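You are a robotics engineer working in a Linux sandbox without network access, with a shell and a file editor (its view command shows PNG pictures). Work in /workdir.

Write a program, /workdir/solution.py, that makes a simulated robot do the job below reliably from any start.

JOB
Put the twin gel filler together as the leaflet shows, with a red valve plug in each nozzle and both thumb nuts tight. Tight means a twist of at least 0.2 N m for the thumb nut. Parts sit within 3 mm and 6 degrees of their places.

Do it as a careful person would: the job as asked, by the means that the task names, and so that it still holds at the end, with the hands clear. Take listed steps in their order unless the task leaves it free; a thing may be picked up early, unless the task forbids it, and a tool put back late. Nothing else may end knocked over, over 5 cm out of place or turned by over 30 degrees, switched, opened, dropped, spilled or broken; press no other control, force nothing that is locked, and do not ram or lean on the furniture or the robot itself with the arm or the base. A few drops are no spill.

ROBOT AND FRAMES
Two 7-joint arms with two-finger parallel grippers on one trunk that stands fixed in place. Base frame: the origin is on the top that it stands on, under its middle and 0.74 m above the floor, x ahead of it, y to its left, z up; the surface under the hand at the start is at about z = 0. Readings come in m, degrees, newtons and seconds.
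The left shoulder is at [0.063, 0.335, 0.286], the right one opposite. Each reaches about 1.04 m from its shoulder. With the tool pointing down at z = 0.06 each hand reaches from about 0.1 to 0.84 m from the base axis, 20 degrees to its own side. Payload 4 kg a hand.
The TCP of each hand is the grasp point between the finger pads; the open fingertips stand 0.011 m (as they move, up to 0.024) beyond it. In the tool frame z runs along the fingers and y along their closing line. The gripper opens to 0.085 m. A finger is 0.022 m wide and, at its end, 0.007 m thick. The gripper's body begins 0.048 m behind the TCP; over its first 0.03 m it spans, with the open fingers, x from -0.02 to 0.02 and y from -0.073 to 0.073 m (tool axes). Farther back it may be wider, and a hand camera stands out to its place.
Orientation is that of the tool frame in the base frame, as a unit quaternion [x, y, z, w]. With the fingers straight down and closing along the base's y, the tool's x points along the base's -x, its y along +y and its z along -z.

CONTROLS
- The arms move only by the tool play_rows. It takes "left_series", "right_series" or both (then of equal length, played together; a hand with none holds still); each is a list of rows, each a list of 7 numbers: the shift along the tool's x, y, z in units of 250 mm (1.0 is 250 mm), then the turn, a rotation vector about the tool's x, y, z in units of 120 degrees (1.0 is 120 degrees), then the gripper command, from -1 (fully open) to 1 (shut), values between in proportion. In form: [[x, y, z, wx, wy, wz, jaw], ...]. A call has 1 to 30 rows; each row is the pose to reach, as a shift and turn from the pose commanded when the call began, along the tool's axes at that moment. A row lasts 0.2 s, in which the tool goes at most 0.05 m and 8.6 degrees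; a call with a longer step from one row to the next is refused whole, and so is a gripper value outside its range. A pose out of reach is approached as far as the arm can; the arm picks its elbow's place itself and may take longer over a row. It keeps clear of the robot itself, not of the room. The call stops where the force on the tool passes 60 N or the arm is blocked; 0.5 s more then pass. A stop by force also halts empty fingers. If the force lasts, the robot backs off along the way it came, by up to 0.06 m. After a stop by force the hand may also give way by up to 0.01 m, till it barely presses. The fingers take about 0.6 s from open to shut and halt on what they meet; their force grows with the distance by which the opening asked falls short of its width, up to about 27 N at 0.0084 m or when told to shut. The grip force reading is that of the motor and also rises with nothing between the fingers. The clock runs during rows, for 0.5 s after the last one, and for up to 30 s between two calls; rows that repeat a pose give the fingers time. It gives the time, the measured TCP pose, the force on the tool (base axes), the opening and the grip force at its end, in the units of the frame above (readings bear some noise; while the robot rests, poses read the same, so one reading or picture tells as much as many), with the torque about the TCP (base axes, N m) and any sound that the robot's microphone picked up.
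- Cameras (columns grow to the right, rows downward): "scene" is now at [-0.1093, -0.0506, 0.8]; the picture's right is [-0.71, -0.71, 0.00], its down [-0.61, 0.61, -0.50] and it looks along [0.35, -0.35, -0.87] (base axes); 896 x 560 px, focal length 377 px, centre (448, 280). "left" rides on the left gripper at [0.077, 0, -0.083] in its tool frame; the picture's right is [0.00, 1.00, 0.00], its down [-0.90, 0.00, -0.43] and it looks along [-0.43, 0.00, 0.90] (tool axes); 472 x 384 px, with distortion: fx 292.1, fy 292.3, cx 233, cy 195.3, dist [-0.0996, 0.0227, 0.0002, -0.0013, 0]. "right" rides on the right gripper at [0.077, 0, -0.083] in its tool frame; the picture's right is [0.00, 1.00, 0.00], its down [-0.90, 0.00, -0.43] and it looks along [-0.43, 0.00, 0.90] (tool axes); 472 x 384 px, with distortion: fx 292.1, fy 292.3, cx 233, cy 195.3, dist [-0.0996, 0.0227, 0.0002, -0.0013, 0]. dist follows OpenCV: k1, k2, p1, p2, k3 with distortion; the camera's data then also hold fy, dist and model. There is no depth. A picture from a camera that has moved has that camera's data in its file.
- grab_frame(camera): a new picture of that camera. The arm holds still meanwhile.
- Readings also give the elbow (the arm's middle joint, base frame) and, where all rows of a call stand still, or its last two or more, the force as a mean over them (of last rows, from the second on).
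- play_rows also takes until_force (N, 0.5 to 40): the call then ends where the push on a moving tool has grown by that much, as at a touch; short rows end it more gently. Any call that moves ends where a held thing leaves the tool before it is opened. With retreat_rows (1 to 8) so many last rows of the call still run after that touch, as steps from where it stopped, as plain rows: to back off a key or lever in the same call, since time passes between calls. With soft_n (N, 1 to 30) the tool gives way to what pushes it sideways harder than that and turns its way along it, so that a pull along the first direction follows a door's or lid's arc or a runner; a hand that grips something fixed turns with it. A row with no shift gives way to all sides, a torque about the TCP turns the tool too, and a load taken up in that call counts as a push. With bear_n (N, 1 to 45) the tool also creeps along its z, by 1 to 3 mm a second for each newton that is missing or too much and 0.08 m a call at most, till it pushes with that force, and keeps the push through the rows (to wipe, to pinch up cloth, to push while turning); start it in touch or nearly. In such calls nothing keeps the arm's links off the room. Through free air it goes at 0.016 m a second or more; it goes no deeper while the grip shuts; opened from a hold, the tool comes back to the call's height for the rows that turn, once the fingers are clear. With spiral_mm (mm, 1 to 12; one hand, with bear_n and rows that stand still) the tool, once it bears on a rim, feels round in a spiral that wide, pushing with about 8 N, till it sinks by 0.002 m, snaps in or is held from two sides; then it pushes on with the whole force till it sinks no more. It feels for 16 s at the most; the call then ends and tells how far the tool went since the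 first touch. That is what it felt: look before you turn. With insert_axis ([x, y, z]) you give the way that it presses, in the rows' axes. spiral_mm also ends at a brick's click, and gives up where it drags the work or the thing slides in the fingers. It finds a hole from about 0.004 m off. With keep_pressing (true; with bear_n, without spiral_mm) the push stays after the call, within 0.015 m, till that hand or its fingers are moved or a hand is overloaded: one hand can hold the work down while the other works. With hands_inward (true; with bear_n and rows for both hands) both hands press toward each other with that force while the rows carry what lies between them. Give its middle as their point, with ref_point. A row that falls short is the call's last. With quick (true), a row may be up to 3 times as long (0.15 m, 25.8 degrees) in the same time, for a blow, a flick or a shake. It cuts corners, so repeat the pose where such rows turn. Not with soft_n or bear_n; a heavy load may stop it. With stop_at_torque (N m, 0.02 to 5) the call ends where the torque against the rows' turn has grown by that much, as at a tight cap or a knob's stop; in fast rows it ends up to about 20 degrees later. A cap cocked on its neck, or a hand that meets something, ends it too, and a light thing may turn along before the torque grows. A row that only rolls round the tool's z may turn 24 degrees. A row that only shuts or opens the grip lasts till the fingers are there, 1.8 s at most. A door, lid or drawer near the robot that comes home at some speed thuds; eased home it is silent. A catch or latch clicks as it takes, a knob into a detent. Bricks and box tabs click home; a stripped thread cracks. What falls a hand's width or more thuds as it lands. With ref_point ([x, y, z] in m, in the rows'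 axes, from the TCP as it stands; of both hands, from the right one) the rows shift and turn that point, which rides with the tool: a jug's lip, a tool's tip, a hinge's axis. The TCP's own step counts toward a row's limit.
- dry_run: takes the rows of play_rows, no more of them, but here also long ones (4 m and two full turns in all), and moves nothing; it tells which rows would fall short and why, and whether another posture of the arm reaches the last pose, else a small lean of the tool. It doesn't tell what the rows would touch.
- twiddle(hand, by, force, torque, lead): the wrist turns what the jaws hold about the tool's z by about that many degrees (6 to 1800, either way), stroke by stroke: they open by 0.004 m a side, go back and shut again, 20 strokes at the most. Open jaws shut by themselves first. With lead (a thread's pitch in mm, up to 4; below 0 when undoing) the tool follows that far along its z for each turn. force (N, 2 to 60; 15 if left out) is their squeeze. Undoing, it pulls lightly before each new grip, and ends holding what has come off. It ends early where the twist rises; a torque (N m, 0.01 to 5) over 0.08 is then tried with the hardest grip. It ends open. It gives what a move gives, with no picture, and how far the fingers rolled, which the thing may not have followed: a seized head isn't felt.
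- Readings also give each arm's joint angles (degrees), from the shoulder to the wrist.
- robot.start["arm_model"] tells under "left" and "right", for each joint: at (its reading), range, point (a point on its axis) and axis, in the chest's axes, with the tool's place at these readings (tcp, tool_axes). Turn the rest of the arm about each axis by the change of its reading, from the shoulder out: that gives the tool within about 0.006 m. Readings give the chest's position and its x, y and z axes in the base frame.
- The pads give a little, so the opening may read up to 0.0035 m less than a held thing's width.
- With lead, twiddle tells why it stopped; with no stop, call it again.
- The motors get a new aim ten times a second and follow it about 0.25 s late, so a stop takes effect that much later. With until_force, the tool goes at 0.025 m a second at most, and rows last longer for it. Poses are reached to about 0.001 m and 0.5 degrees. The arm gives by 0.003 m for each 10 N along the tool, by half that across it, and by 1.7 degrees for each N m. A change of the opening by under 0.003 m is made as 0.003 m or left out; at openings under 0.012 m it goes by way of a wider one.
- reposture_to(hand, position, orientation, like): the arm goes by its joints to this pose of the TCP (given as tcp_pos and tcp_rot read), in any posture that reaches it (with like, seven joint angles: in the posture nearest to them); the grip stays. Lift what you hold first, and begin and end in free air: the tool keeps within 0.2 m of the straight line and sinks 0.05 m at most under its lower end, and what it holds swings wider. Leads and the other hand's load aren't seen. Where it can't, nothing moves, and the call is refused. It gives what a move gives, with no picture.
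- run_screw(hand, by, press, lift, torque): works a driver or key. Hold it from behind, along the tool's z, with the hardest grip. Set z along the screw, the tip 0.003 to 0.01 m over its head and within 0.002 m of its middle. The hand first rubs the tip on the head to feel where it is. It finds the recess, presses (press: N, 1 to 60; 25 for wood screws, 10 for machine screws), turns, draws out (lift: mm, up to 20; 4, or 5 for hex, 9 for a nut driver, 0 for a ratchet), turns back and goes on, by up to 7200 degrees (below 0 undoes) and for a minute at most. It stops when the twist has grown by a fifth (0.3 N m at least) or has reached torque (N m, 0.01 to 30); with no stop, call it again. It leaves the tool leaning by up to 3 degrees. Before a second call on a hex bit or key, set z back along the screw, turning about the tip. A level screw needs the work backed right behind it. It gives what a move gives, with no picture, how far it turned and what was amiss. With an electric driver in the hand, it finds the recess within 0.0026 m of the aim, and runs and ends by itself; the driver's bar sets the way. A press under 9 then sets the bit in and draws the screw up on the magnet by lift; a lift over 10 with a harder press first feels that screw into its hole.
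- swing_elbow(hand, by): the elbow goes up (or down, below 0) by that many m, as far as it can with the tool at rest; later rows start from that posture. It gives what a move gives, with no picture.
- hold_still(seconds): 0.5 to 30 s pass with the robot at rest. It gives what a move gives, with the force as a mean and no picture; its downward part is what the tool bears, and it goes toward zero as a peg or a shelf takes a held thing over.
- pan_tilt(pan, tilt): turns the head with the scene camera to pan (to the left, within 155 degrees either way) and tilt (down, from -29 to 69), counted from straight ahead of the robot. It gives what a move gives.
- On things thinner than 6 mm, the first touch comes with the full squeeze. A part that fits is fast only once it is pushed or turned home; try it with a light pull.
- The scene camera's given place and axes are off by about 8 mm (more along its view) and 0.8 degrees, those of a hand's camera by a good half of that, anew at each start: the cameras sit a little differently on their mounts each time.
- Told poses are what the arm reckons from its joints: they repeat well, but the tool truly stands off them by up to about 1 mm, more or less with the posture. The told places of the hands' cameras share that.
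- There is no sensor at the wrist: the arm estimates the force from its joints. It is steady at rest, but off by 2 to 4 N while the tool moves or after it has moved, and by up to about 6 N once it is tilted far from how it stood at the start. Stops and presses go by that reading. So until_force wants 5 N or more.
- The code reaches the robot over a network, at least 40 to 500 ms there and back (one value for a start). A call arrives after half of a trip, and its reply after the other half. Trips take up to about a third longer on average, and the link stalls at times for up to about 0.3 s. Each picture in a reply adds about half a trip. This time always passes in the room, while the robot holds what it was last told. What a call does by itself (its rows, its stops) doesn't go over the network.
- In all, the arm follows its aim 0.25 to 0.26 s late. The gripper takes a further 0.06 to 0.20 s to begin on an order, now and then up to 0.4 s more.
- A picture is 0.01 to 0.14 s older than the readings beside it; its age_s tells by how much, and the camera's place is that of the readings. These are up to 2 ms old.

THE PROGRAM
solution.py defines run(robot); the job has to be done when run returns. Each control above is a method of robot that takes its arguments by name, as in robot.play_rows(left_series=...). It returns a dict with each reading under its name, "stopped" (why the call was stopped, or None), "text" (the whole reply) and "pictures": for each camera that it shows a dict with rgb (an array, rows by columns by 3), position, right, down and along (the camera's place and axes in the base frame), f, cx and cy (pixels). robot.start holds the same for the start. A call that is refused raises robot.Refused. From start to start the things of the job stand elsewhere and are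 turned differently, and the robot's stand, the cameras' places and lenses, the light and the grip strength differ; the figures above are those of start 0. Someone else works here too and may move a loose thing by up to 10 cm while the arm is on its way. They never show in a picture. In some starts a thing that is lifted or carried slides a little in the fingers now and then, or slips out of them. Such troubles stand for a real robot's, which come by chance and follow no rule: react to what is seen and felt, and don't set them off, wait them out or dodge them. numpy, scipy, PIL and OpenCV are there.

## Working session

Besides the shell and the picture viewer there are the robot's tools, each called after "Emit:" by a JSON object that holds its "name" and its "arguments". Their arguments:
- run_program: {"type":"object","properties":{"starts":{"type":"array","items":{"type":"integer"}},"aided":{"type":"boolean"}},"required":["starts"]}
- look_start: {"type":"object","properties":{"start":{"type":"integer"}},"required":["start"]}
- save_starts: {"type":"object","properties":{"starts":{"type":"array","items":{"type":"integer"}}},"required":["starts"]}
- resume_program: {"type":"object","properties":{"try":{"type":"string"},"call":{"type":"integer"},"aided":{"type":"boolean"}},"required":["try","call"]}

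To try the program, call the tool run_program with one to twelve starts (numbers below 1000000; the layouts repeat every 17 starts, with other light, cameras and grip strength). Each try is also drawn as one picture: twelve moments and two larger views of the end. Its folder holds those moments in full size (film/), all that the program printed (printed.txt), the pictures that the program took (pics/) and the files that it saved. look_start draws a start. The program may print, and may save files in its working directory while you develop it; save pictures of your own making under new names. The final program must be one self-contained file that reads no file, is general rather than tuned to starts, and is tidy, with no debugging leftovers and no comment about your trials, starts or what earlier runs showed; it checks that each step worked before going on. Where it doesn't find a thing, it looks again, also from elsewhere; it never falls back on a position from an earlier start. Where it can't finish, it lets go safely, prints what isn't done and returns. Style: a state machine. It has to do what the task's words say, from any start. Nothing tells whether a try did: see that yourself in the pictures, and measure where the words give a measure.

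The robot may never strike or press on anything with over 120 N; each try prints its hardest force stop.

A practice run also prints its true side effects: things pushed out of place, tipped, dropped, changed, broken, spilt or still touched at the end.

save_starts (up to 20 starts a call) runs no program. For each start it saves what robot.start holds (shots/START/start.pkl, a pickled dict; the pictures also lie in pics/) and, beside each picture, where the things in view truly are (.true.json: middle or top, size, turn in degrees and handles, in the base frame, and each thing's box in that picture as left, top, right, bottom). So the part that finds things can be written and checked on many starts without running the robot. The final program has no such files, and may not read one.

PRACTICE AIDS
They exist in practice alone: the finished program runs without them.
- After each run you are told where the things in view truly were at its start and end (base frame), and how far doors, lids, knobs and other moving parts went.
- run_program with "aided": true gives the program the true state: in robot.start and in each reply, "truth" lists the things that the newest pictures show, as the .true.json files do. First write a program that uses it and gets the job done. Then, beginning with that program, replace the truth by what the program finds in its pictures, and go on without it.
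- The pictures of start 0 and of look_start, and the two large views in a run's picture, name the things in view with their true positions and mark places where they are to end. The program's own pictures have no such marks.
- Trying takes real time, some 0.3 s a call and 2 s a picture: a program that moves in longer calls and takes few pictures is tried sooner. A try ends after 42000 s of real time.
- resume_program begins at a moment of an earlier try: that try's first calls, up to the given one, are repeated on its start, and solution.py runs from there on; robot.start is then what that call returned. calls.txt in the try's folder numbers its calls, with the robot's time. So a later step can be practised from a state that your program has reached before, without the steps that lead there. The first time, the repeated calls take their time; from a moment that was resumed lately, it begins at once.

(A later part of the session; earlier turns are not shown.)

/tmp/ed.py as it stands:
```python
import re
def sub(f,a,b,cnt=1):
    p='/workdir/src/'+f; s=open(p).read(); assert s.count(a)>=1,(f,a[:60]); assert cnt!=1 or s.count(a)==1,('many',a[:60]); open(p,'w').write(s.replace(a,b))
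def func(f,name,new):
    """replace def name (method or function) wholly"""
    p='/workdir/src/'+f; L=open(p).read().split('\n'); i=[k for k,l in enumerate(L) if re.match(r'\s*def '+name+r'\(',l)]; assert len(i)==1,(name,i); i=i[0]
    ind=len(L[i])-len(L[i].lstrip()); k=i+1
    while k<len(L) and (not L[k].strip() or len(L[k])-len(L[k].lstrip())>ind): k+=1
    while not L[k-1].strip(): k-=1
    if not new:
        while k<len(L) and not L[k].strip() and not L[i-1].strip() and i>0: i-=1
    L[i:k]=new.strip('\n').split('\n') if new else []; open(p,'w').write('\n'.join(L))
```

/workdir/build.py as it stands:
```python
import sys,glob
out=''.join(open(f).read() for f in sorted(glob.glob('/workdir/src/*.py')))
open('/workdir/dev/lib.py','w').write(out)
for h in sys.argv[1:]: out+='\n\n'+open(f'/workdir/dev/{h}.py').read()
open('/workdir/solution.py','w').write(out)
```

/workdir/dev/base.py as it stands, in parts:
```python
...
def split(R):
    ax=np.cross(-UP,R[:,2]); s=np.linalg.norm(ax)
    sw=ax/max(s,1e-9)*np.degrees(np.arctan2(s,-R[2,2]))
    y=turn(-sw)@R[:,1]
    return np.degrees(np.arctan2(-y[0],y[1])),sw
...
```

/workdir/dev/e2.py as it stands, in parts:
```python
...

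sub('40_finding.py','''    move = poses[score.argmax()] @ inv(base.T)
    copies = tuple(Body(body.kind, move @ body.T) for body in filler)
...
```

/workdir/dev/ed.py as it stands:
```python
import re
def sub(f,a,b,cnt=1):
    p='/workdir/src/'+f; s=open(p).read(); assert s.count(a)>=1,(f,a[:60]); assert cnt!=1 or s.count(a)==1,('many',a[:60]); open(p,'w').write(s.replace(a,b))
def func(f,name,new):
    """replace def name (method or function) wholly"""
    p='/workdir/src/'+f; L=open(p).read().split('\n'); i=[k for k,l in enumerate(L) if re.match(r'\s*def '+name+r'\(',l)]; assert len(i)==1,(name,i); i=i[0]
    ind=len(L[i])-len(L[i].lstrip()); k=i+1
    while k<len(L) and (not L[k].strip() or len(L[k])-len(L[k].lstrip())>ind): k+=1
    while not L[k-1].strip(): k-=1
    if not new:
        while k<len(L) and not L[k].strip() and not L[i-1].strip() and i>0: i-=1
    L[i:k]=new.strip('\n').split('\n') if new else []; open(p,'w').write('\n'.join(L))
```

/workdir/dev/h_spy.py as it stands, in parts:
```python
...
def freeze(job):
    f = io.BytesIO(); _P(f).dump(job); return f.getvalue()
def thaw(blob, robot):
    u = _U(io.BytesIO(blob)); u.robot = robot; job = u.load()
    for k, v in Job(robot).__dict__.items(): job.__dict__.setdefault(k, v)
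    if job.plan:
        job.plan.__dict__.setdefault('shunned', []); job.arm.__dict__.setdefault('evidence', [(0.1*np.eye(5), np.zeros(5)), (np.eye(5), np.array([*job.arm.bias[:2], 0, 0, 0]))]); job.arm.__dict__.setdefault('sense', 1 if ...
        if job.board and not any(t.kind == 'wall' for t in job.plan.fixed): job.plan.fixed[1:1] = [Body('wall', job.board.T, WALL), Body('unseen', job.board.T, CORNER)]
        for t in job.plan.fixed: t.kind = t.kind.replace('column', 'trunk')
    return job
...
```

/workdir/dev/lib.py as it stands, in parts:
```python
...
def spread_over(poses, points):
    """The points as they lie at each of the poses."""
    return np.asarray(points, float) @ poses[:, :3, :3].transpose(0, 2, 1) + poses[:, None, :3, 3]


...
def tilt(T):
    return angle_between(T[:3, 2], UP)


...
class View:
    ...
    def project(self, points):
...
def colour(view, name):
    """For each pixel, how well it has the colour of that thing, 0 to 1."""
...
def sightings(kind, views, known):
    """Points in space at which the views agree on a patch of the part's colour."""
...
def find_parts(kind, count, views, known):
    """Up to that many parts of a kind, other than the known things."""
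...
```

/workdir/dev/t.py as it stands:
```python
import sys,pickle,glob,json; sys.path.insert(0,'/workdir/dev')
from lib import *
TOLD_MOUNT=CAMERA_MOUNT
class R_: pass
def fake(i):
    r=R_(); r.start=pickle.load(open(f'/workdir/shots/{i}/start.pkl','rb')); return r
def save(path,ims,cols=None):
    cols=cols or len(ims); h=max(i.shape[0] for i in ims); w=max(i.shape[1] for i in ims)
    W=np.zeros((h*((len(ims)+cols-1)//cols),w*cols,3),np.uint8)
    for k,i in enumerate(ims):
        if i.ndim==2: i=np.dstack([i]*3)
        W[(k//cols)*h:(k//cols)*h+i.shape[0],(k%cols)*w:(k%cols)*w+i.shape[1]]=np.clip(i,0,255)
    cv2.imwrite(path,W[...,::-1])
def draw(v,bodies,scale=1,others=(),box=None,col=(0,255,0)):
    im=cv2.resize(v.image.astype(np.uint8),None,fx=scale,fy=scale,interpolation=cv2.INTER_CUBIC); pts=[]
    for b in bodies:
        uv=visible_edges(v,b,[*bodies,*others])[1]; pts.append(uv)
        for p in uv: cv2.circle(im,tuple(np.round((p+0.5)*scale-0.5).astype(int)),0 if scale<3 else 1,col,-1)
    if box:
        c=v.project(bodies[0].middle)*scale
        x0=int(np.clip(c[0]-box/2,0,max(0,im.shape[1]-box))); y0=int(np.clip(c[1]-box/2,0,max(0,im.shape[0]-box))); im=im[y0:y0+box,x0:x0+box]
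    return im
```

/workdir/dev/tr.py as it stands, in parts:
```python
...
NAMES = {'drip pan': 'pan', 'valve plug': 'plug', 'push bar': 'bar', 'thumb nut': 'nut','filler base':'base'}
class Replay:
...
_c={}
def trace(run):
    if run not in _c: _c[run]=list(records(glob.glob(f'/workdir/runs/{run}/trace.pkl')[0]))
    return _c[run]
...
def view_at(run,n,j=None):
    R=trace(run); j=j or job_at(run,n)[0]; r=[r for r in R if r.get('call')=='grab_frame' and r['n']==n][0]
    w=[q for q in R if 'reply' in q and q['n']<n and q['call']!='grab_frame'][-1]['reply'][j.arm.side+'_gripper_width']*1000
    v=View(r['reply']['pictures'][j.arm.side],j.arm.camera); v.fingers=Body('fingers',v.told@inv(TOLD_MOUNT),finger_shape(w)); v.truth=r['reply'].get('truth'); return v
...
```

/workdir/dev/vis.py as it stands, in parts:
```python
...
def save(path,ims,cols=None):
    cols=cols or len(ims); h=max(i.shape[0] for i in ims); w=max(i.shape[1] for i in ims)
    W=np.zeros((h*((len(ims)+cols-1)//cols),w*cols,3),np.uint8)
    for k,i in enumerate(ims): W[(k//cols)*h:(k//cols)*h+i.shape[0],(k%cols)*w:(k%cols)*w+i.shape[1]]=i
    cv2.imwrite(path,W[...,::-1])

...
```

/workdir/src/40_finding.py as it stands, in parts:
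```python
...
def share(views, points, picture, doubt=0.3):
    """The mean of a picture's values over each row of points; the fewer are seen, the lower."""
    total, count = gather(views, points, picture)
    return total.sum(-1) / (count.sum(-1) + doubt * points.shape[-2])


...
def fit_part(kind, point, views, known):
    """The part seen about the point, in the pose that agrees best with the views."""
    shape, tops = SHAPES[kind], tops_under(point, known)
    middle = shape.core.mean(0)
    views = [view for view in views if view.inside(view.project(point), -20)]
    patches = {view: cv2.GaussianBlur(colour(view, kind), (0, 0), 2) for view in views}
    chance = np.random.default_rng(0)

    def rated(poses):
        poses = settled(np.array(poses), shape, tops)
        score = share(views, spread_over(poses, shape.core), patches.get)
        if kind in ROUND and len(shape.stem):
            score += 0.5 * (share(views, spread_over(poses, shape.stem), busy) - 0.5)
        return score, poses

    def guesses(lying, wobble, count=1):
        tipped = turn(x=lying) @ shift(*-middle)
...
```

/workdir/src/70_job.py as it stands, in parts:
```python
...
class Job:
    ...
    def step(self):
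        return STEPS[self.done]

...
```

```bash
cd /workdir && sed -n 1,290p src/20_shapes.py
```

```text
# ---------------------------------------------------------------- shapes

class Shape:
    """The edges that a thing shows and the solids that it fills, in its own frame."""

    def __init__(self, contrast=5.0):
        self.contrast = contrast          # the slope in a picture from which its edges begin to count
        self.points, self.tangents = np.zeros((0, 3)), np.zeros((0, 3))
        self.flanks = []
        self.solids = np.zeros((0, 8))    # middle, half size, round?, opaque?
        self.painted = []                 # corner points of the solids in the thing's colour

    def _edge(self, points, tangents):
        self.points = np.vstack([self.points, points])
        self.tangents = np.vstack([self.tangents, np.broadcast_to(tangents, points.shape)])
        return self

    def _solid(self, middle, half, is_round, opaque):
        self.solids = np.vstack([self.solids, [*middle, *half, is_round, opaque]])
        low = (self.solids[:, :3] - self.solids[:, 3:6]).min(0)
        high = (self.solids[:, :3] + self.solids[:, 3:6]).max(0)
        self.middle, self.radius = (low + high) / 2, norm(high - low) / 2

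    def line(self, a, b):
        a, b = np.array(a, float), np.array(b, float)
        count = int(np.clip(norm(b - a) / 3, 3, 40))
        return self._edge(a + np.outer((np.arange(count) + 0.5) / count, b - a), unit(b - a))

    def ring(self, r, z, x=0, y=0):
        a = np.linspace(0, 2 * np.pi, int(np.clip(3 * r, 20, 44)), endpoint=False)
        return self._edge(np.column_stack([x + r * np.cos(a), y + r * np.sin(a), z + 0 * a]),
                          np.column_stack([-np.sin(a), np.cos(a), 0 * a]))

    def frame(self, hx, hy, z, x=0, y=0, corner=0):
        for side in (-1, 1):
            self.line((x - hx + corner, y + side * hy, z), (x + hx - corner, y + side * hy, z))
            self.line((x + side * hx, y - hy + corner, z), (x + side * hx, y + hy - corner, z))
        return self

    def rod(self, r, z0, z1, x=0, y=0, foot=None, opaque=True, painted=True):
        """A round solid along z; with foot, a cone that is that wide at z0."""
        r0 = r if foot is None else foot
        self.flanks.append((x, y, r0, z0, r, z1))
        mean = (r + r0) / 2
        self._solid((x, y, (z0 + z1) / 2), (mean, mean, (z1 - z0) / 2), True, opaque)
        if painted:
            a = np.linspace(0, 2 * np.pi, 16, endpoint=False)
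            self.painted.append(np.vstack([np.column_stack([x + k * np.cos(a), y + k * np.sin(a), z + 0 * a])
                                           for k, z in ((r0, z0), (r, z1))]))
        return self

    def block(self, hx, hy, z0, z1, x=0, y=0, opaque=True, painted=True):
        self._solid((x, y, (z0 + z1) / 2), (hx, hy, (z1 - z0) / 2), False, opaque)
        if painted:
            self.painted.append(np.array(list(itertools.product((x - hx, x + hx), (y - hy, y + hy), (z0, z1)))))
        return self

    @cached_property
    def core(self):
        """Points a little inside the coloured solids."""
        return np.vstack([corners.mean(0) + k * (corners - corners.mean(0))
                          for corners in self.painted for k in (0.92, 0.6)])

    @cached_property
    def stem(self):
        """Points along the axis of a round part where it is not coloured."""
        axis = np.outer(np.arange(2, self.height, 4), UP)
        return axis[(axis[:, 2] < self.core[:, 2].min() - 4) | (axis[:, 2] > self.core[:, 2].max() + 4)]

    @cached_property
    def hull(self):
        """Points on the rims of the solids."""
        rims = Shape()
        for x, y, r0, z0, r1, z1 in self.flanks:
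            rims.ring(r0, z0, x, y).ring(r1, z1, x, y)
        for x, y, z, hx, hy, hz, *_ in self.solids[self.solids[:, 6] == 0]:
            rims.frame(hx, hy, z - hz, x, y).frame(hx, hy, z + hz, x, y)
        return rims.points[::len(rims.points) // 200 + 1]

    @cached_property
    def height(self):
        return self.hull[:, 2].max()

    def outline(self, eye):
        """Points on the edges and on the flanks' outlines as seen from the eye, with their tangents."""
        points, tangents = [self.points], [self.tangents]
        for x, y, r0, z0, r1, z1 in self.flanks:
            away = np.hypot(eye[0] - x, eye[1] - y)
            r = r0 + (r1 - r0) * (eye[2] - z0) / (z1 - z0)
            if abs(r) >= away:
                continue
            count = int(np.clip((z1 - z0) * away / norm(eye - (x, y, z1)) / 2, 1, 16))
            for a in np.arctan2(eye[1] - y, eye[0] - x) + np.array([-1, 1]) * np.arccos(r / away):
                low = np.array([x + r0 * np.cos(a), y + r0 * np.sin(a), z0])
                high = np.array([x + r1 * np.cos(a), y + r1 * np.sin(a), z1])
                points.append(low + np.outer((np.arange(count) + 0.5) / count, high - low))
                tangents.append(np.tile(unit(high - low), (count, 1)))
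        return np.vstack(points), np.vstack(tangents)

    def hides(self, points, eye, grow):
        """Which points lie behind one of the opaque solids, these grown by so much."""
        solids = self.solids[self.solids[:, 7] > 0]
        half = solids[:, 3:6] + grow
        start = points[:, None] - solids[:, :3]
        ray = (eye - points)[:, None] + 1e-7
        t0, t1 = (-half - start) / ray, (half - start) / ray
        enter, leave = np.minimum(t0, t1).max(2), np.maximum(t0, t1).min(2)
        a, b = dot(ray[..., :2], ray[..., :2]), dot(start[..., :2], ray[..., :2])
        root = np.sqrt(np.maximum(b * b - a * (dot(start[..., :2], start[..., :2]) - half[:, 0] ** 2), 0))
        is_round = solids[:, 6] > 0
        enter = np.where(is_round, np.maximum(enter, (-b - root) / a), enter)
        leave = np.where(is_round, np.minimum(leave, (-b + root) / a), leave)
        return (np.maximum(enter, 0) < np.minimum(leave, 1)).any(1)

    def distance(self, points):
        """How far the points are from the nearest solid; below zero inside it."""
        offset = points[:, None] - self.solids[:, :3]
        gap = np.abs(offset) - self.solids[:, 3:6]
        is_round = self.solids[:, 6] > 0
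        gap[:, is_round, 0] = norm(offset[:, is_round, :2], axis=2) - self.solids[is_round, 3]
        gap[:, is_round, 1] = -np.inf
        return (norm(np.maximum(gap, 0), axis=2) + np.minimum(gap.max(2), 0)).min(1)

    @cached_property
    def balls(self):
        """Balls (middle, radius) that roughly fill the solids."""
        out = []
        for *middle, hx, hy, hz, is_round, _ in self.solids:
            r = min(hx, hy, hz, 10)
            steps = [np.linspace(r - h, h - r, int(np.ceil((h - r) / 7)) + 1) for h in (hx, hy, hz)]
            for x, y, z in itertools.product(*steps):
                squeeze = min(1, (hx - r) / max(np.hypot(x, y), 1e-9)) if is_round else 1
                out.append([middle[0] + x * squeeze, middle[1] + y * squeeze, middle[2] + z, r])
        return np.array(out)


POST_X, BORE_X = 80, 32           # posts and barrels from the filler's middle
POST_TOP = 168
BOARD_HALF, BOARD_TOP = (360, 160), 8
BOARD_PLACES = {"base": (0, 45, 8), "nozzle plate": (-245, 35, 18), "clamp plate": (-245, -48, 18)}
SOCKETS = {"nozzle": ((310, 38), (310, 113)), "plug": ((205, -36), (150, -36))}
SOCKET_FLOOR, SOCKET_DEPTH = 10, {"nozzle": 26, "plug": 12}
LEAFLET_HALF = (210, 148.5)
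LEAFLET_FACE = shift(z=5.4) @ turn(x=60) @ shift(y=LEAFLET_HALF[1])    # from the middle of its foot


def board_shape():
    return Shape().block(*BOARD_HALF, 0, BOARD_TOP).frame(*BOARD_HALF, BOARD_TOP)


def base_shape():
    shape = Shape().block(100, 55, 0, 12).frame(99.2, 54.2, 12)
    for side in (-1, 1):
        x = side * POST_X
        shape.rod(8, 12, 72, x, painted=False).ring(8, 72, x)
        shape.rod(4, 72, POST_TOP, x, painted=False).ring(3.2, POST_TOP, x)
        for hx, hy, cx, cy in ((30, 2, 0, side * 32), (2, 16, side * 65, 0)):
            shape.block(hx, hy, 12, 16, cx, cy, painted=False).frame(hx, hy, 16, cx, cy).frame(hx, hy, 12, cx, cy)
    return shape


def plate_shape(post_hole, bore_hole):
    shape = Shape().block(95, 25, 0, 8).frame(95, 25, 8).frame(95, 25, 0)
    for side in (-1, 1):
        shape.ring(post_hole, 8, side * POST_X).ring(bore_hole, 8, side * BORE_X)
    return shape


def pan_shape():
    shape = Shape().block(62, 29, 0, 2).frame(61.7, 28.7, 15.5, corner=6).frame(59.3, 26.4, 15.5, corner=6)
    for side in (-1, 1):
        shape.block(62, 1.25, 0, 15.5, y=side * 27.75, painted=False)
        shape.block(1.25, 29, 0, 15.5, x=side * 60.75, painted=False)
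    shape.painted = Shape().block(61, 28.5, 0, 15.5).painted
    return shape


def bar_shape():
    shape = Shape().block(55, 11, 0, 14).frame(55, 11, 14).frame(55, 11, 0)
    return shape.ring(3.4, 14, -BORE_X).ring(3.4, 14, BORE_X)


def with_fittings(shape):
    """The shape with the sockets and rests that stand on the board."""
    for kind, r, bore, top in (("nozzle", 13, 8.8, 36), ("plug", 7, 4.5, 22)):
        for x, y in SOCKETS[kind]:
            shape.rod(r, BOARD_TOP, top, x, y, painted=False).ring(r, top, x, y).ring(bore, top, x, y)
    for kind, side in itertools.product(("nozzle plate", "clamp plate"), (-1, 1)):
        x, y, top = BOARD_PLACES[kind]
        shape.block(4, 22, BOARD_TOP, top, x + side * 55, y, painted=False)
    return shape


SHAPES = {
    "board": with_fittings(board_shape().frame(*BOARD_HALF, 0)),
    "fittings": with_fittings(Shape()),
    "leaflet": Shape().block(*LEAFLET_HALF, -3, 0).frame(*LEAFLET_HALF, 0)
                      .block(208, 110, -120, -1, y=-30, painted=False),
    "base": base_shape(),
    "pan": pan_shape(),
    "nozzle plate": plate_shape(5.5, 9.3),
    "nozzle": Shape().rod(8, 0, 16, foot=3, painted=False).rod(8, 16, 26, painted=False)
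                     .rod(21, 26.5, 34).ring(21, 26.8).ring(21, 34.4)
                     .rod(16.5, 34, 40.5).ring(16.6, 40.3).ring(4.2, 40.3),
    "plug": Shape().rod(3.6, 0, 12).ring(3.3, 0.9).rod(7.8, 12, 19.3).ring(7.8, 12).ring(7.8, 19),
    "barrel": Shape(2.5).rod(20, 0, 56, opaque=False).ring(20, 0).ring(20, 56).ring(17.8, 56),
    "piston": Shape().rod(16.5, 0, 16).ring(16.4, 0.4).ring(16.4, 15.7)
                     .rod(4, 16, 83, painted=False).ring(4, 83).rod(2.6, 83, 95, painted=False).ring(2.6, 95),
    "clamp plate": plate_shape(6, 6),
    "nut": Shape().rod(12.7, 0, 12).ring(12.7, 0).ring(12.4, 12).ring(4.25, 12),
    "bar": bar_shape(),
}


@dataclass(eq=False)
class Body:
    """A thing and its pose in the base frame."""
    kind: str
    T: np.ndarray
    shape: Shape = None
    resting: bool = False                 # on a level top, so that its height and tilt are known
    score: float = 0.0                    # how well it agreed with the views in which it was found
    margin: float = 0.0                   # how far to keep off it, for what is unsure in its pose

    def __post_init__(self):
        self.shape = self.shape or SHAPES[self.kind]

    @property
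    def middle(self):
        return apply(self.T, self.shape.middle)

    def hides(self, points, eye, grow=-0.4):
        back = inv(self.T)
        return self.shape.hides(apply(back, points), apply(back, eye), grow)


def least_gap(middles, radii, bodies):
    """For each row of balls, their least distance from the bodies."""
    radii = np.broadcast_to(radii, middles.shape[:2])
    gaps = np.full(radii.shape, 60.0)
    for body in bodies:
        near = norm(middles - body.middle, axis=2) < body.shape.radius + radii + 30
        if near.any():
            found = body.shape.distance(apply(inv(body.T), middles[near])) - radii[near] - body.margin
            gaps[near] = np.minimum(gaps[near], found)
    return gaps.min(1)


def clearance(poses, balls, bodies):
    """For each pose of the balls, their least distance from the bodies."""
    return least_gap(spread_over(np.asarray(poses).reshape(-1, 4, 4), balls[:, :3]), balls[:, 3], bodies)


def fingertip(opening):
    """How far the fingertips stand beyond the TCP."""
    return np.sqrt(57.1 ** 2 - (opening / 2 - 5) ** 2) - 32.9


def gripper_balls(opening):
    """Balls that fill the gripper, its camera and the wrist, in the tool frame."""
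    tip, half = fingertip(opening), opening / 2
    knuckle = np.array([55 + 0.13 * opening, -63 - 0.29 * opening])
    finger = [(x, half + 3.75, tip - z, 3.75) for x in (-7.25, 0, 7.25) for z in (3.75, 12, 22, 32)]
    finger += [(x, half + y, tip, 0) for x in (-11, 11) for y in (0.5, 7)]
    finger += [(x, half + 6.5, tip - z, 6) for x in (-5, 5) for z in (13, 24, 35)]
    finger += [(x, half + y, tip - 51, 9) for x in (-7, 7) for y in (10, 22)]
    for t in (0.3, 0.65, 1):
        link = (1 - t) * np.array([half + 9, tip - 48]) + t * np.array([16, -85])
        finger += [(x, *link, 6) for x in (-13.5, 13.5)]
        finger.append((0, *((1 - t) * np.array([half + 24, tip - 48]) + t * knuckle), 10))
    body = [(0, y, -90, 16) for y in (-28, 0, 28)]
    body += [(28 * np.cos(a), 28 * np.sin(a), -111, 10) for a in np.arange(8) * np.pi / 4]
    body += [(0, 0, z, 39 if z > -200 else 47) for z in (-140, -175, -215, -260, -310)]
    body += [(-46, y, z, 8) for y in (-10, 0, 10) for z in (-91, -103, -114)]
    body += [(x, 0, z, 11) for x, z in ((68, -101), (83, -93), (87, -106), (52, -118))]
    body += [(57, y, -158, 20) for y in (-30, 0, 30)]
    return np.array(finger + [(x, -y, z, r) for x, y, z, r in finger] + body)


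def finger_shape(opening):
    """The fingers as blocks in the tool frame, for what they hide from the hand's camera."""
    tip, half, shape = fingertip(opening), opening / 2, Shape()
    for side in (-1, 1):
        shape.block(11, 3.75, tip - 38, tip, y=side * (half + 3.75))
        shape.block(11, 6.5, tip - 42, tip - 7, y=side * (half + 6.5))
        shape.block(18, 17, tip - 62, tip - 38, y=side * (half + 14))
        shape.block(20, 36, -90, tip - 55, y=side * 36)
    return shape
```

```bash
cd /workdir && cat src/30_vision.py; cat dev/stock.py
```

```text
# ---------------------------------------------------------------- pictures

class Camera:
    """What is learnt about a camera: how it truly sits on its mount, and how it shows the board's grey."""

    def __init__(self):
        self.mount = np.eye(4)
        self.grey = None


class View:
    """A picture with the camera that took it, and the fingers that stood in its way."""

    def __init__(self, picture, camera):
        self.camera = camera
        self.image = cv2.GaussianBlur(picture["rgb"].astype(np.float32), (0, 0), 0.7)
        self.size = np.array(self.image.shape[1::-1])
        self.focus = np.array([picture["f"], picture.get("fy", picture["f"])])
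        self.centre = np.array([picture["cx"], picture["cy"]])
        self.lens = np.array(picture.get("dist", np.zeros(5)), float)
        axes = np.column_stack([picture["right"], picture["down"], picture["along"]])
        self.told = pose(1000 * np.asarray(picture["position"]), Rotation.from_matrix(axes).as_matrix())
        self.fingers = None
        self.maps = {}                    # pictures made from this one

    @property
    def T(self):
        return self.told @ self.camera.mount

    @property
    def eye(self):
        return self.T[:3, 3]

    @property
    def hues(self):
        """Logarithms of red to green, green to blue and brightness, all zero on the camera's grey."""
        if "hues" not in self.maps:
            grey = self.camera.grey
            if grey is None:
                dull = np.ptp(self.image, axis=2) < 0.25 * self.image.max(2)
                grey = np.median(self.image[dull], axis=0)
            r, g, b = np.log((cv2.GaussianBlur(self.image, (0, 0), 0.8) + 6) / (grey + 6)).transpose(2, 0, 1)
            self.maps["hues"] = np.dstack([r - g, g - b, (r + g + b) / 3]).astype(np.float32)
        return self.maps["hues"]

    def project(self, points):
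        T = self.T
        local = (points - T[:3, 3]) @ T[:3, :3]
        xy = local[..., :2] / np.maximum(local[..., 2:], 1)
        xy /= np.maximum(norm(xy, axis=-1, keepdims=True) / 1.7, 1)
        x, y, r2 = xy[..., 0], xy[..., 1], dot(xy, xy)
        k1, k2, p1, p2, k3 = self.lens
        k = 1 + r2 * (k1 + r2 * (k2 + r2 * k3))
        bent = [x * k + 2 * p1 * x * y + p2 * (r2 + 2 * x * x), y * k + p1 * (r2 + 2 * y * y) + 2 * p2 * x * y]
        return np.stack(bent, -1) * self.focus + self.centre

    def on_plane(self, pixels, height):
        """Where the pixels' rays meet the level plane at that height."""
        K = np.array([[self.focus[0], 0, self.centre[0]], [0, self.focus[1], self.centre[1]], [0, 0, 1]])
        xy = cv2.undistortPoints(np.asarray(pixels, float).reshape(-1, 1, 2), K, self.lens)[:, 0]
        rays = np.column_stack([xy, np.ones(len(xy))]) @ self.T[:3, :3].T
        return self.eye + rays * ((height - self.eye[2]) / np.minimum(rays[:, 2], -1e-3))[:, None]

    def inside(self, pixels, border=4):
        return ((pixels > border) & (pixels < self.size - 1 - border)).all(-1)

    def sees(self, points, bodies=()):
        """Which points are in the picture and hidden neither by the fingers nor by the bodies."""
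        eye = self.eye
        seen = self.inside(self.project(points))
        if not seen.any():
            return seen
        middle = points[seen].mean(0)
        reach = norm(points[seen] - middle, axis=1).max()
        sight = eye - middle
        for body in [*bodies, *([self.fingers] if self.fingers else [])]:
            offset = body.middle - middle
            if norm(offset - sight * np.clip(offset @ sight / (sight @ sight), 0, 1)) < reach + body.shape.radius:
                seen[seen] = ~body.hides(points[seen], eye, 1.5 if body is self.fingers else -0.4)
        return seen


def sample(image, pixels):
    """The picture's values at any array of pixels."""
    flat = np.zeros((pixels[..., 0].size // 1000 + 1, 1000, 2), np.float32)
    flat.reshape(-1)[:pixels.size] = pixels.ravel()
    values = cv2.remap(image, flat, None, cv2.INTER_LINEAR, borderMode=cv2.BORDER_REPLICATE)
    return values.reshape(-1, *image.shape[2:])[:pixels[..., 0].size].reshape(pixels.shape[:-1] + image.shape[2:])


def visible_edges(view, body, others):
    """The body's edge points in sight, their pixels and the edges' normals in the picture."""
    points, tangents = body.shape.outline(apply(inv(body.T), view.eye))
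    points, tangents = apply(body.T, points), tangents @ body.T[:3, :3].T
    seen = view.sees(points, {body, *others})
    points, tangents = points[seen], tangents[seen]
    pixels = view.project(points)
    along = unit(view.project(points + 0.1 * tangents) - pixels)
    return points, pixels, np.column_stack([-along[:, 1], along[:, 0]])


def nearest_edges(image, pixels, normals, spread, contrast):
    """Along each normal, the offset of the likeliest edge within about spread pixels, and its weight."""
    step = max(0.5, spread / 4)
    offsets = np.arange(-12, 13) * step
    across = pixels[:, None] + offsets[:, None] * normals[:, None]
    aside = normals[:, None, ::-1] * (-1, 1)
    profile = sum(sample(image, across + k * aside) for k in (-1, 0, 1)).reshape(len(pixels), len(offsets), -1) / 3
    slope = norm(profile[:, 2:] - profile[:, :-2], axis=2) / (2 * min(step, 1.5))
    before, here, after = slope[:, :-2], slope[:, 1:-1], slope[:, 2:]
    offsets = offsets[2:-2]
    peaks = here * ((here >= before) & (here > after))
    best = np.arange(len(pixels)), (np.sqrt(peaks) * np.exp(-0.5 * (offsets / spread) ** 2)).argmax(1)
    bend = np.minimum(before[best] - 2 * here[best] + after[best], -1e-6)
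    offset = offsets[best[1]] + step * np.clip(0.5 * (before[best] - after[best]) / bend, -1, 1)
    return offset, peaks[best] ** 2 / (peaks[best] ** 2 + contrast ** 2)


def edge_equations(view, body, others, spread, image):
    """Per edge point: the point, its pixel's motion across the edge per mm, its offset and its weight."""
    points, pixels, normals = visible_edges(view, body, others)
    if not len(points):
        return None
    motion = np.column_stack([dot(view.project(points + 0.1 * e) - pixels, normals) * 10 for e in np.eye(3)])
    return (points, motion, *nearest_edges(image(view), pixels, normals, spread, body.shape.contrast))


def twist_columns(points, motion, frame):
    """The pixels' motion for a shift (mm) and a turn (degrees) of the points in that frame."""
    axes = frame[:3, :3]
    return np.hstack([motion @ axes, np.radians(np.cross(points - frame[:3, 3], motion) @ axes)])


def refine(slack, views, others=(), spreads=(3, 2, 1.5, 1.2), axes=np.eye(3), camera=None,
           image=lambda view: view.image):
    """Move bodies till their edges lie on those in the views.

    slack maps each body, or tuple of bodies that move as one, to how far it may be off, as three shifts
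    and three turns along the given axes.
    With a camera, its place on its mount is fitted too.
    """
    groups = [key if isinstance(key, tuple) else (key,) for key in slack]
    members = [(k, body) for k, group in enumerate(groups) for body in group]
    others = [*others, *itertools.chain(*groups)]
    prior = np.concatenate([*slack.values()] + ([(8, 8, 8, 1, 1, 1)] if camera else []))
    stiffness = 1 / np.maximum(prior, 1e-4) ** 2
    moved = np.zeros(len(prior))
    for spread in spreads:
        frames = [pose(group[0].middle, axes) for group in groups]
        rows = []
        for view, (k, body) in itertools.product(views, members):
            found = edge_equations(view, body, others, spread, image)
            if found:
                points, motion, offset, weight = found
                columns = np.zeros((len(points), len(prior)))
                columns[:, 6 * k:6 * k + 6] = twist_columns(points, motion, frames[k])
                if camera:
                    columns[:, -6:] = -twist_columns(points, motion, view.T)
                rows.append((columns, offset, weight))
        if not rows:
            return
        columns, offset, weight = (np.concatenate(part) for part in zip(*rows))
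        step = np.zeros(len(prior))
        for scale in np.array([1.5, 1, 0.7, 0.5, 0.4, 0.4]) * spread:
            weighted = columns.T * (weight / (1 + ((offset - columns @ step) / scale) ** 2) / spread ** 2)
            step = np.linalg.solve(weighted @ columns + np.diag(stiffness), weighted @ offset - stiffness * moved)
        moved += step
        for k, body in members:
            twist = step[6 * k:6 * k + 6]
            body.T = frames[k] @ shift(*twist[:3]) @ turn(*twist[3:]) @ inv(frames[k]) @ body.T
        if camera:
            camera.mount = camera.mount @ shift(*step[-6:-3]) @ turn(*step[-3:])


def edge_match(body, views, others=()):
    """The share of the body's visible edges that the views show, 0 to 1."""
    hits = []
    for view in views:
        _, pixels, normals = visible_edges(view, body, others)
        if len(pixels):
            offset, weight = nearest_edges(view.image, pixels, normals, 1.2, body.shape.contrast)
            hits.append(weight * np.exp(-0.5 * (offset / 0.8) ** 2))
    return np.concatenate(hits).mean() if hits else 0.0


from cal import *
def fresh(p):
    d,V,board,P=loaded(p); r=R_(); r.start=d.get('start') or fake(14).start; j=Job(r); j.arm=Arm(r,d['side']); j.arm.camera=V[0].camera; j.plan=Planner(j.arm); j.board=board
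    j.plan.fixed+=[board,find_leaflet(V,board)]; j.plan.filler=[P[0]]; j.plan.loose=P[1:]
    for b in P[1:]: b.resting,b.score,b.margin=True,1,1
    j.arm.T=V[-1].fingers.T; j.plan.fixed+=[Body("wall",board.T,WALL),Body("unseen",board.T,CORNER)]
    return j,V
def cached(p):
    j,V=fresh(p); j.plan.loose=[Body(k,T,resting=r,score=s,margin=m) for k,T,r,s,m in pickle.load(open(p.replace('survey','stock'),'rb'))]; return j,V
if __name__=='__main__':
  for p in surveys()[int(sys.argv[1])::2]:
    j,V=fresh(p); t0=time.time(); j.take_stock(V); T=truth_bodies(V)
    pickle.dump([(b.kind,b.T,b.resting,b.score,b.margin) for b in j.plan.loose],open(p.replace('survey','stock'),'wb'))
    err=[(b.kind,min(norm(t.c-b.middle) for t in T if t.kind==b.kind)) for b in j.plan.loose]
    s=''
    for dx,dy,a in ((90,-30,20),(-70,60,-10),(30,-90,0)):
        f=[Body('base',j.base.T@shift(dx,dy)@turn(z=a))]; ok=find_filler(V[1:5],f,j.plan.fixed); s+=f' {ok} {norm(f[0].middle-j.base.middle):.1f}'
    print(p[-13:-11],len(err),[(k,round(e)) for k,e in err if e>4],s,round(time.time()-t0,1))
```

```bash
cd /workdir/dev && cat > u1.py <<'E'
from tr import *
def cases(runs):
    for run in runs:
        R=trace(run); S=[r for r in R if 'state' in r]
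        for k,r in enumerate(S[:-1]):
            if r['state']=='search':
                j=thaw(r['job'],Replay(R,0)); G=[q for q in R if q.get('call')=='grab_frame' and r['n']<q['n']<=S[k+1]['n']]
                if not G: continue
                V=[view_at(run,q['n'],j) for q in G][:3]
                if len(G)>6: continue
                kind=j.sought[0] if isinstance(j.sought,tuple) else j.step.kind
                yield run,r['n'],j,kind,V
        _c.clear()
from tr import _c
if __name__=='__main__':
    runs=sorted(p.split('/')[-2] for p in glob.glob('/workdir/runs/*/trace.pkl')); print(runs)
    out=[]
    for run,n,j,kind,V in cases(runs):
        T=[t for v in V for t in (v.truth or []) if NAMES.get(t['name'],t['name'])==kind]
        T={tuple(t['centre']):t for t in T}.values()
        T=[t for t in T if all(norm(1000*np.array(t['centre'])-b.middle)>8 for b in j.plan.things if b.kind==kind)]
        print(run,n,kind,len(V),[(t['centre'],t['tilt']) for t in T])
        out.append((run,n,kind,lib.freeze((j.plan.things,V)) if 0 else None))
E
time python3 u1.py
```

```text
['018_start1', '019_start11', '024_start2', '029_start2', '032_start61', '040_start121', '040_start122', '040_start123', '040_start124', '040_start125', '040_start126', '040_start127', '040_start128', '040_start129', '040_start130', '040_start131', '040_start132', '042_start133', '042_start144', '043_start144', '044_start144']
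024_start2 24 pan 2 [([0.667, 0.489, 0.014], 8)]
024_start2 179 nozzle plate 3 [([0.658, 0.679, 0.022], 0)]
024_start2 303 nozzle plate 3 [([0.658, 0.679, 0.022], 0)]
029_start2 25 pan 3 [([0.667, 0.489, 0.014], 8)]
029_start2 53 pan 3 [([0.492, 0.498, 0.028], 0)]
029_start2 60 pan 3 [([0.492, 0.498, 0.028], 0)]
029_start2 68 pan 3 [([0.492, 0.498, 0.028], 0)]
029_start2 95 pan 3 [([0.493, 0.498, 0.028], 0)]
029_start2 121 pan 3 [([0.49, 0.496, 0.031], 2)]
029_start2 157 nozzle plate 3 [([0.452, 0.544, 0.022], 25)]
029_start2 170 nozzle plate 3 [([0.472, 0.565, 0.022], 24)]
029_start2 178 nozzle plate 3 [([0.472, 0.565, 0.022], 24)]
029_start2 186 nozzle plate 3 [([0.472, 0.565, 0.022], 24)]
029_start2 201 nozzle plate 3 [([0.472, 0.565, 0.022], 24)]
032_start61 24 pan 3 [([0.692, 0.525, 0.015], 6)]
032_start61 39 pan 3 [([0.782, 0.531, 0.012], 3)]
032_start61 47 pan 3 [([0.782, 0.531, 0.012], 3)]
032_start61 61 pan 3 [([0.795, 0.558, 0.012], 4)]
032_start61 75 pan 3 [([0.804, 0.589, 0.013], 4)]
032_start61 89 pan 3 [([0.811, 0.618, 0.014], 5)]
032_start61 104 pan 3 [([0.818, 0.646, 0.015], 6)]
032_start61 119 pan 3 [([0.833, 0.67, 0.015], 7)]
032_start61 135 pan 3 [([0.829, 0.688, 0.015], 6)]
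032_start61 150 pan 3 [([0.831, 0.655, 0.015], 6)]
032_start61 165 pan 3 [([0.841, 0.682, 0.014], 6)]
032_start61 180 pan 3 [([0.834, 0.705, 0.014], 5)]
040_start121 25 pan 3 [([0.667, 0.489, 0.014], 8)]
040_start122 311 nut 3 [([0.32, 0.069, 0.01], 20)]
040_start122 326 nut 3 [([0.259, -0.132, 0.014], 0)]
040_start124 23 pan 3 [([0.511, -0.537, 0.015], 11)]
040_start124 39 pan 3 [([0.525, -0.53, 0.016], 0)]
040_start124 208 barrel 3 [([0.407, -0.452, 0.032], 13)]
040_start124 253 piston 3 [([0.318, -0.414, 0.03], 72)]
040_start124 362 nut 3 [([0.195, -0.228, 0.01], 19)]
040_start124 369 nut 3 [([0.252, -0.075, 0.011], 23)]
040_start125 51 pan 3 [([0.501, -0.351, 0.031], 2)]
040_start125 113 nozzle plate 3 [([0.649, -0.484, 0.021], 6)]
040_start125 344 clamp plate 3 [([0.737, -0.457, 0.022], 0)]
040_start125 563 bar 3 [([0.792, -0.367, 0.015], 0)]
040_start126 23 pan 3 [([0.618, -0.653, 0.015], 6)]
040_start126 225 piston 3 [([0.281, -0.411, 0.011], 100)]
040_start126 278 piston 3 [([0.612, -0.265, 0.019], 100)]
040_start126 548 bar 3 [([0.501, -0.536, 0.013], 7)]
040_start126 564 bar 3 [([0.423, -0.517, 0.007], 0)]
040_start127 24 pan 3 [([0.562, -0.59, 0.014], 9)]
040_start127 123 plug 3 [([0.233, -0.29, 0.01], 180)]
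040_start127 183 plug 3 [([0.642, -0.316, 0.016], 90)]
040_start127 283 piston 3 [([0.231, 0.011, 0.011], 100)]
040_start128 225 piston 3 [([0.427, -0.516, 0.034], 65)]
040_start129 24 pan 3 [([0.692, 0.525, 0.015], 6)]
040_start129 121 nozzle 3 [([0.301, 0.331, 0.029], 180)]
040_start129 129 nozzle 3 [([0.301, 0.331, 0.029], 180)]
040_start129 157 nozzle 3 [([0.432, 0.642, 0.029], 90)]
040_start129 409 nut 3 [([0.163, 0.301, 0.01], 20)]
040_start130 36 pan 3 [([0.611, -0.535, 0.016], 0)]
040_start130 111 nozzle 3 [([0.374, -0.023, 0.029], 0)]
040_start130 168 plug 3 [([0.529, -0.277, 0.018], 180)]
040_start130 223 plug 3 [([0.544, -0.191, 0.016], 90)]
040_start130 285 barrel 3 [([0.295, -0.353, 0.028], 0)]
040_start130 493 nut 3 [([0.305, -0.075, 0.014], 0)]
040_start131 229 piston 3 [([0.255, 0.042, 0.011], 100)]
040_start132 23 pan 3 [([0.651, -0.65, 0.016], 0)]
040_start132 238 piston 3 [([0.332, -0.457, 0.011], 100)]
040_start132 292 piston 3 [([0.375, -0.08, 0.019], 100)]
042_start133 26 pan 3 [([0.619, -0.596, 0.016], 0)]
042_start133 133 plug 3 [([0.562, -0.232, 0.018], 180)]
042_start133 141 plug 3 [([0.562, -0.232, 0.018], 180)]
042_start133 197 plug 3 [([0.357, -0.036, 0.016], 90)]
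042_start133 378 nut 3 [([0.277, -0.3, 0.011], 28)]
042_start144 23 pan 3 [([0.562, -0.59, 0.014], 9)]
042_start144 39 pan 3 [([0.566, -0.583, 0.016], 11)]
042_start144 139 plug 3 [([0.233, -0.29, 0.01], 180)]
042_start144 205 plug 3 [([0.615, -0.263, 0.016], 90)]
042_start144 300 piston 3 [([0.231, 0.011, 0.011], 100)]
043_start144 120 nozzle 3 [([0.428, -0.238, 0.022], 57)]
044_start144 120 nozzle 3 [([0.428, -0.238, 0.022], 57)]
044_start144 149 nozzle 3 [([0.428, -0.238, 0.022], 57)]
044_start144 157 nozzle 3 [([0.428, -0.238, 0.022], 57)]
044_start144 206 nozzle 3 [([0.428, -0.238, 0.022], 57)]
044_start144 224 nozzle 3 [([0.439, -0.227, 0.022], 56)]
044_start144 235 nozzle 3 [([0.439, -0.227, 0.022], 56)]
044_start144 281 plug 3 [([0.233, -0.29, 0.01], 180)]
044_start144 336 plug 3 [([0.572, -0.248, 0.016], 90)]
044_start144 438 piston 3 [([0.231, 0.011, 0.011], 100)]
044_start144 454 piston 3 [([0.419, -0.399, 0.02], 86)]
044_start144 462 piston 3 [([0.419, -0.399, 0.02], 86)]
044_start144 509 piston 3 [([0.419, -0.399, 0.02], 86)]
044_start144 534 piston 3 [([0.616, -0.287, 0.019], 100)]
real	0m3.266s
user	0m2.255s
sys	0m0.913s
```

```bash
cd /workdir/dev && cat > u2.py <<'E'
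from u1 import *
runs=sorted(p.split('/')[-2] for p in glob.glob('/workdir/runs/04*/trace.pkl'))
k0=int(sys.argv[1]); only=sys.argv[2:]
i=0; good=0; tot=0; tt=0
for run,n,j,kind,V in cases(runs):
    if kind in('pan',) or (only and kind not in only): continue
    i+=1
    if i%2!=k0: continue
    T=[t for v in V for t in (v.truth or []) if NAMES.get(t['name'],t['name'])==kind]
    T=[t for t in T if all(norm(1000*np.array(t['centre'])-b.middle)>8 for b in j.plan.things if b.kind==kind)][0]
    t0=time.process_time(); P=find_parts(kind,1,V,j.plan.things); dt=time.process_time()-t0; tt+=dt
    e=norm(P[0].middle-1000*np.array(T['centre'])) if P else 999; de=abs(tilt(P[0].T)-T['tilt']) if P else 999
    if kind in('nut','barrel','bar') and P: de=min(de,abs(180-tilt(P[0].T)-T['tilt']))
    ok=e<3.5 and de<7; good+=ok; tot+=1
    print('ok ' if ok else 'BAD',run,n,kind,T['tilt'],f'err {e:.1f} {de:.0f} score {P[0].score if P else 0:.2f} {dt:.1f}s')
print(good,tot,round(tt))
E
(python3 u2.py 0 > s0.txt & python3 u2.py 1 > s1.txt; wait); cat s0.txt s1.txt
```

```text
ok  040_start122 326 nut 0 err 1.1 0 score 0.73 0.3s
ok  040_start124 253 piston 72 err 1.4 0 score 0.42 2.4s
ok  040_start124 369 nut 23 err 0.6 3 score 0.63 0.5s
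ok  040_start125 344 clamp plate 0 err 1.5 1 score 0.59 1.3s
ok  040_start126 225 piston 100 err 1.7 0 score 0.45 4.8s
ok  040_start126 548 bar 7 err 2.1 0 score 0.73 0.6s
ok  040_start127 123 plug 180 err 2.1 0 score 0.62 0.8s
ok  040_start127 283 piston 100 err 2.5 0 score 0.43 4.9s
ok  040_start129 121 nozzle 180 err 1.0 0 score 0.80 5.1s
ok  040_start129 157 nozzle 90 err 1.7 0 score 0.67 5.8s
ok  040_start130 111 nozzle 0 err 1.3 0 score 0.78 5.2s
ok  040_start130 223 plug 90 err 1.3 0 score 0.66 0.8s
ok  040_start130 493 nut 0 err 1.4 0 score 0.75 0.3s
ok  040_start132 238 piston 100 err 0.6 0 score 0.44 6.0s
ok  042_start133 133 plug 180 err 1.4 0 score 0.62 0.9s
ok  042_start133 197 plug 90 err 2.2 0 score 0.64 0.8s
ok  042_start144 139 plug 180 err 1.7 0 score 0.65 0.7s
ok  042_start144 300 piston 100 err 1.4 0 score 0.45 4.6s
BAD 044_start144 120 nozzle 57 err 16.1 2 score 0.34 4.1s
BAD 044_start144 157 nozzle 57 err 13.6 33 score 0.33 3.5s
BAD 044_start144 224 nozzle 56 err 20.2 34 score 0.35 2.3s
ok  044_start144 281 plug 180 err 2.0 0 score 0.65 0.8s
ok  044_start144 438 piston 100 err 1.1 0 score 0.44 4.6s
BAD 044_start144 462 piston 86 err 80.1 8 score 0.56 2.7s
ok  044_start144 534 piston 100 err 2.0 0 score 0.58 5.5s
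21 25 69
ok  040_start122 311 nut 20 err 0.5 0 score 0.72 0.3s
ok  040_start124 208 barrel 13 err 1.5 0 score 0.53 1.3s
ok  040_start124 362 nut 19 err 1.0 6 score 0.65 0.5s
ok  040_start125 113 nozzle plate 6 err 1.8 1 score 0.68 1.7s
ok  040_start125 563 bar 0 err 2.1 0 score 0.51 1.3s
ok  040_start126 278 piston 100 err 0.8 0 score 0.59 6.8s
ok  040_start126 564 bar 0 err 1.2 0 score 0.67 1.4s
ok  040_start127 183 plug 90 err 2.1 0 score 0.66 0.8s
ok  040_start128 225 piston 65 err 1.8 2 score 0.51 7.8s
ok  040_start129 129 nozzle 180 err 0.9 0 score 0.79 5.1s
ok  040_start129 409 nut 20 err 1.3 0 score 0.75 0.3s
ok  040_start130 168 plug 180 err 0.7 0 score 0.64 0.9s
ok  040_start130 285 barrel 0 err 0.8 0 score 0.65 2.5s
ok  040_start131 229 piston 100 err 2.5 0 score 0.46 4.5s
ok  040_start132 292 piston 100 err 1.7 0 score 0.48 5.7s
ok  042_start133 141 plug 180 err 1.4 0 score 0.61 0.9s
ok  042_start133 378 nut 28 err 1.6 5 score 0.68 0.5s
ok  042_start144 205 plug 90 err 1.0 0 score 0.64 0.9s
ok  043_start144 120 nozzle 57 err 0.9 2 score 0.69 3.4s
ok  044_start144 149 nozzle 57 err 1.0 1 score 0.67 1.5s
ok  044_start144 206 nozzle 57 err 1.6 1 score 0.69 3.8s
ok  044_start144 235 nozzle 56 err 1.6 1 score 0.78 4.8s
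ok  044_start144 336 plug 90 err 0.9 0 score 0.64 0.9s
ok  044_start144 454 piston 86 err 2.0 0 score 0.51 5.9s
ok  044_start144 509 piston 86 err 2.2 0 score 0.52 5.0s
25 25 68
```

```bash
cd /workdir/dev && cat > u3.py <<'E'
from u1 import *
ims=[]
for run,n,j,kind,V in cases(['044_start144']):
    if kind!='nozzle': continue
    T=[t for v in V for t in (v.truth or []) if t['name']==kind and t['tilt']>30][0]; c=1000*np.array(T['centre'])
    S=sightings(kind,V,j.plan.things)
    print(n,c,[ (k,np.round(p-c)) for k,p in enumerate(S) if norm(p-c)<45], len(S))
    if n in (120,157,224):
        for v in V:
            u=v.project(c); im=cv2.resize(np.dstack([255*colour(v,kind)]*3).astype(np.uint8),None,fx=2,fy=2); o=cv2.resize(v.image.astype(np.uint8),None,fx=2,fy=2)
            x,y=np.clip((2*u-120).astype(int),0,None); ims+=[o[y:y+240,x:x+240],im[y:y+240,x:x+240]]
save('s1.png',ims,6)
E
python3 u3.py
```

```text
120 [ 428. -238.   22.] [(0, array([ 3., -3., 14.]))] 5
149 [ 428. -238.   22.] [(0, array([ 2., -1., 17.]))] 1
157 [ 428. -238.   22.] [(0, array([ -8., -11.,  17.]))] 4
206 [ 428. -238.   22.] [(0, array([ 1., -2., 14.]))] 4
224 [ 439. -227.   22.] [(0, array([ 1.,  4., 17.]))] 2
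235 [ 439. -227.   22.] [(0, array([10., -1., 17.]))] 4
```

View /workdir/dev/s1.png

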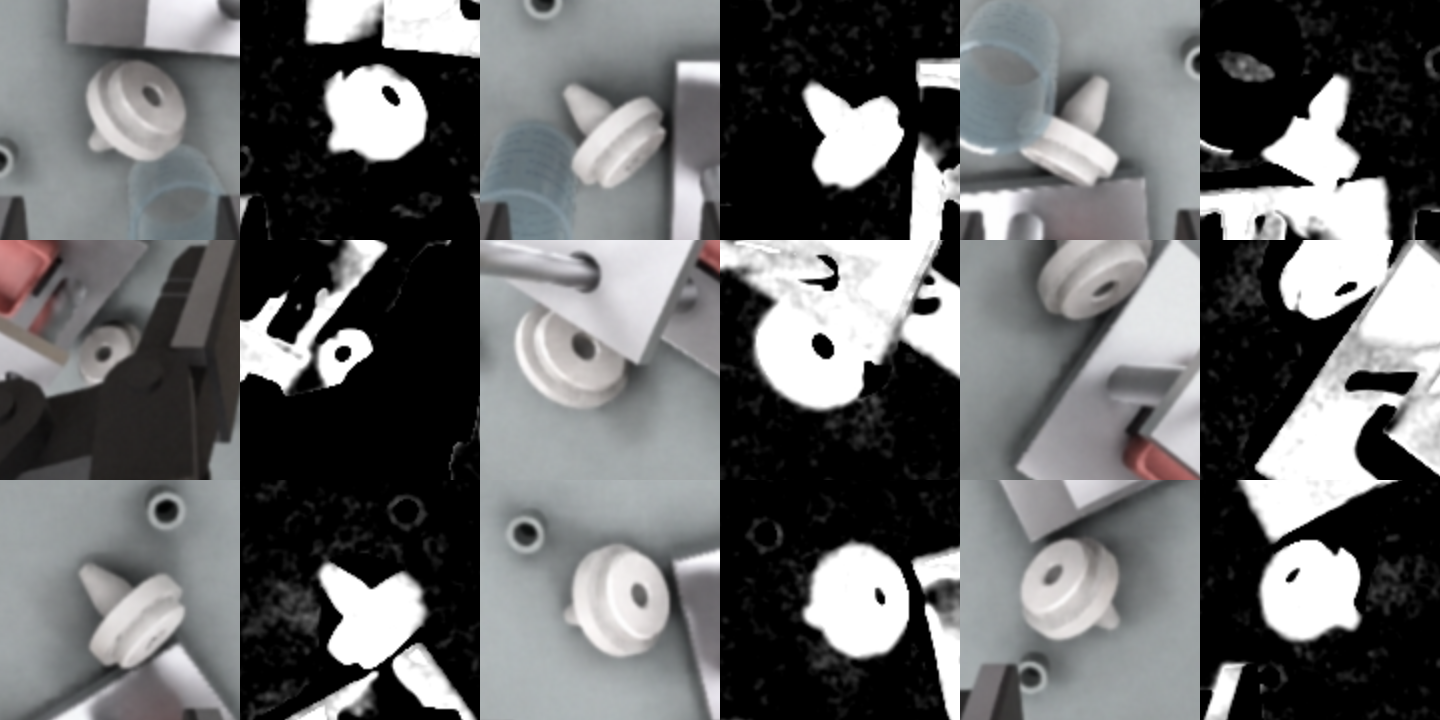

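```bash
cd /workdir/dev && python3 - <<'E'
from ed import *
sub('40_finding.py','''score += 0.5 * (share(views, spread_over(poses, shape.stem), busy) - 0.5)''','''score += 0.5 * (share(views, spread_over(poses, shape.stem), stem_shows) - 0.5)''')
sub('40_finding.py','''    chance = np.random.default_rng(0)

    def rated''','''    stem_shows = busy if kind == "piston" else patches.get
    chance = np.random.default_rng(0)

    def rated''')
E
cd .. && python3 build.py h_spy && cd dev && (python3 u2.py 0 nozzle > s0.txt & python3 u2.py 1 nozzle > s1.txt; wait); cat s0.txt s1.txt
```

```text
ok  040_start129 129 nozzle 180 err 0.9 0 score 0.79 4.9s
ok  040_start130 111 nozzle 0 err 1.3 0 score 0.79 5.4s
BAD 044_start144 120 nozzle 57 err 1.4 15 score 0.40 4.1s
ok  044_start144 157 nozzle 57 err 1.4 2 score 0.65 3.3s
BAD 044_start144 224 nozzle 56 err 15.5 124 score 0.35 2.2s
3 5 20
ok  040_start129 121 nozzle 180 err 1.0 0 score 0.79 4.8s
ok  040_start129 157 nozzle 90 err 1.7 0 score 0.67 5.9s
ok  043_start144 120 nozzle 57 err 0.9 2 score 0.69 3.2s
BAD 044_start144 149 nozzle 57 err 8.5 123 score 0.39 1.4s
ok  044_start144 206 nozzle 57 err 1.8 1 score 0.69 2.7s
ok  044_start144 235 nozzle 56 err 1.5 1 score 0.78 4.6s
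5 6 23
```

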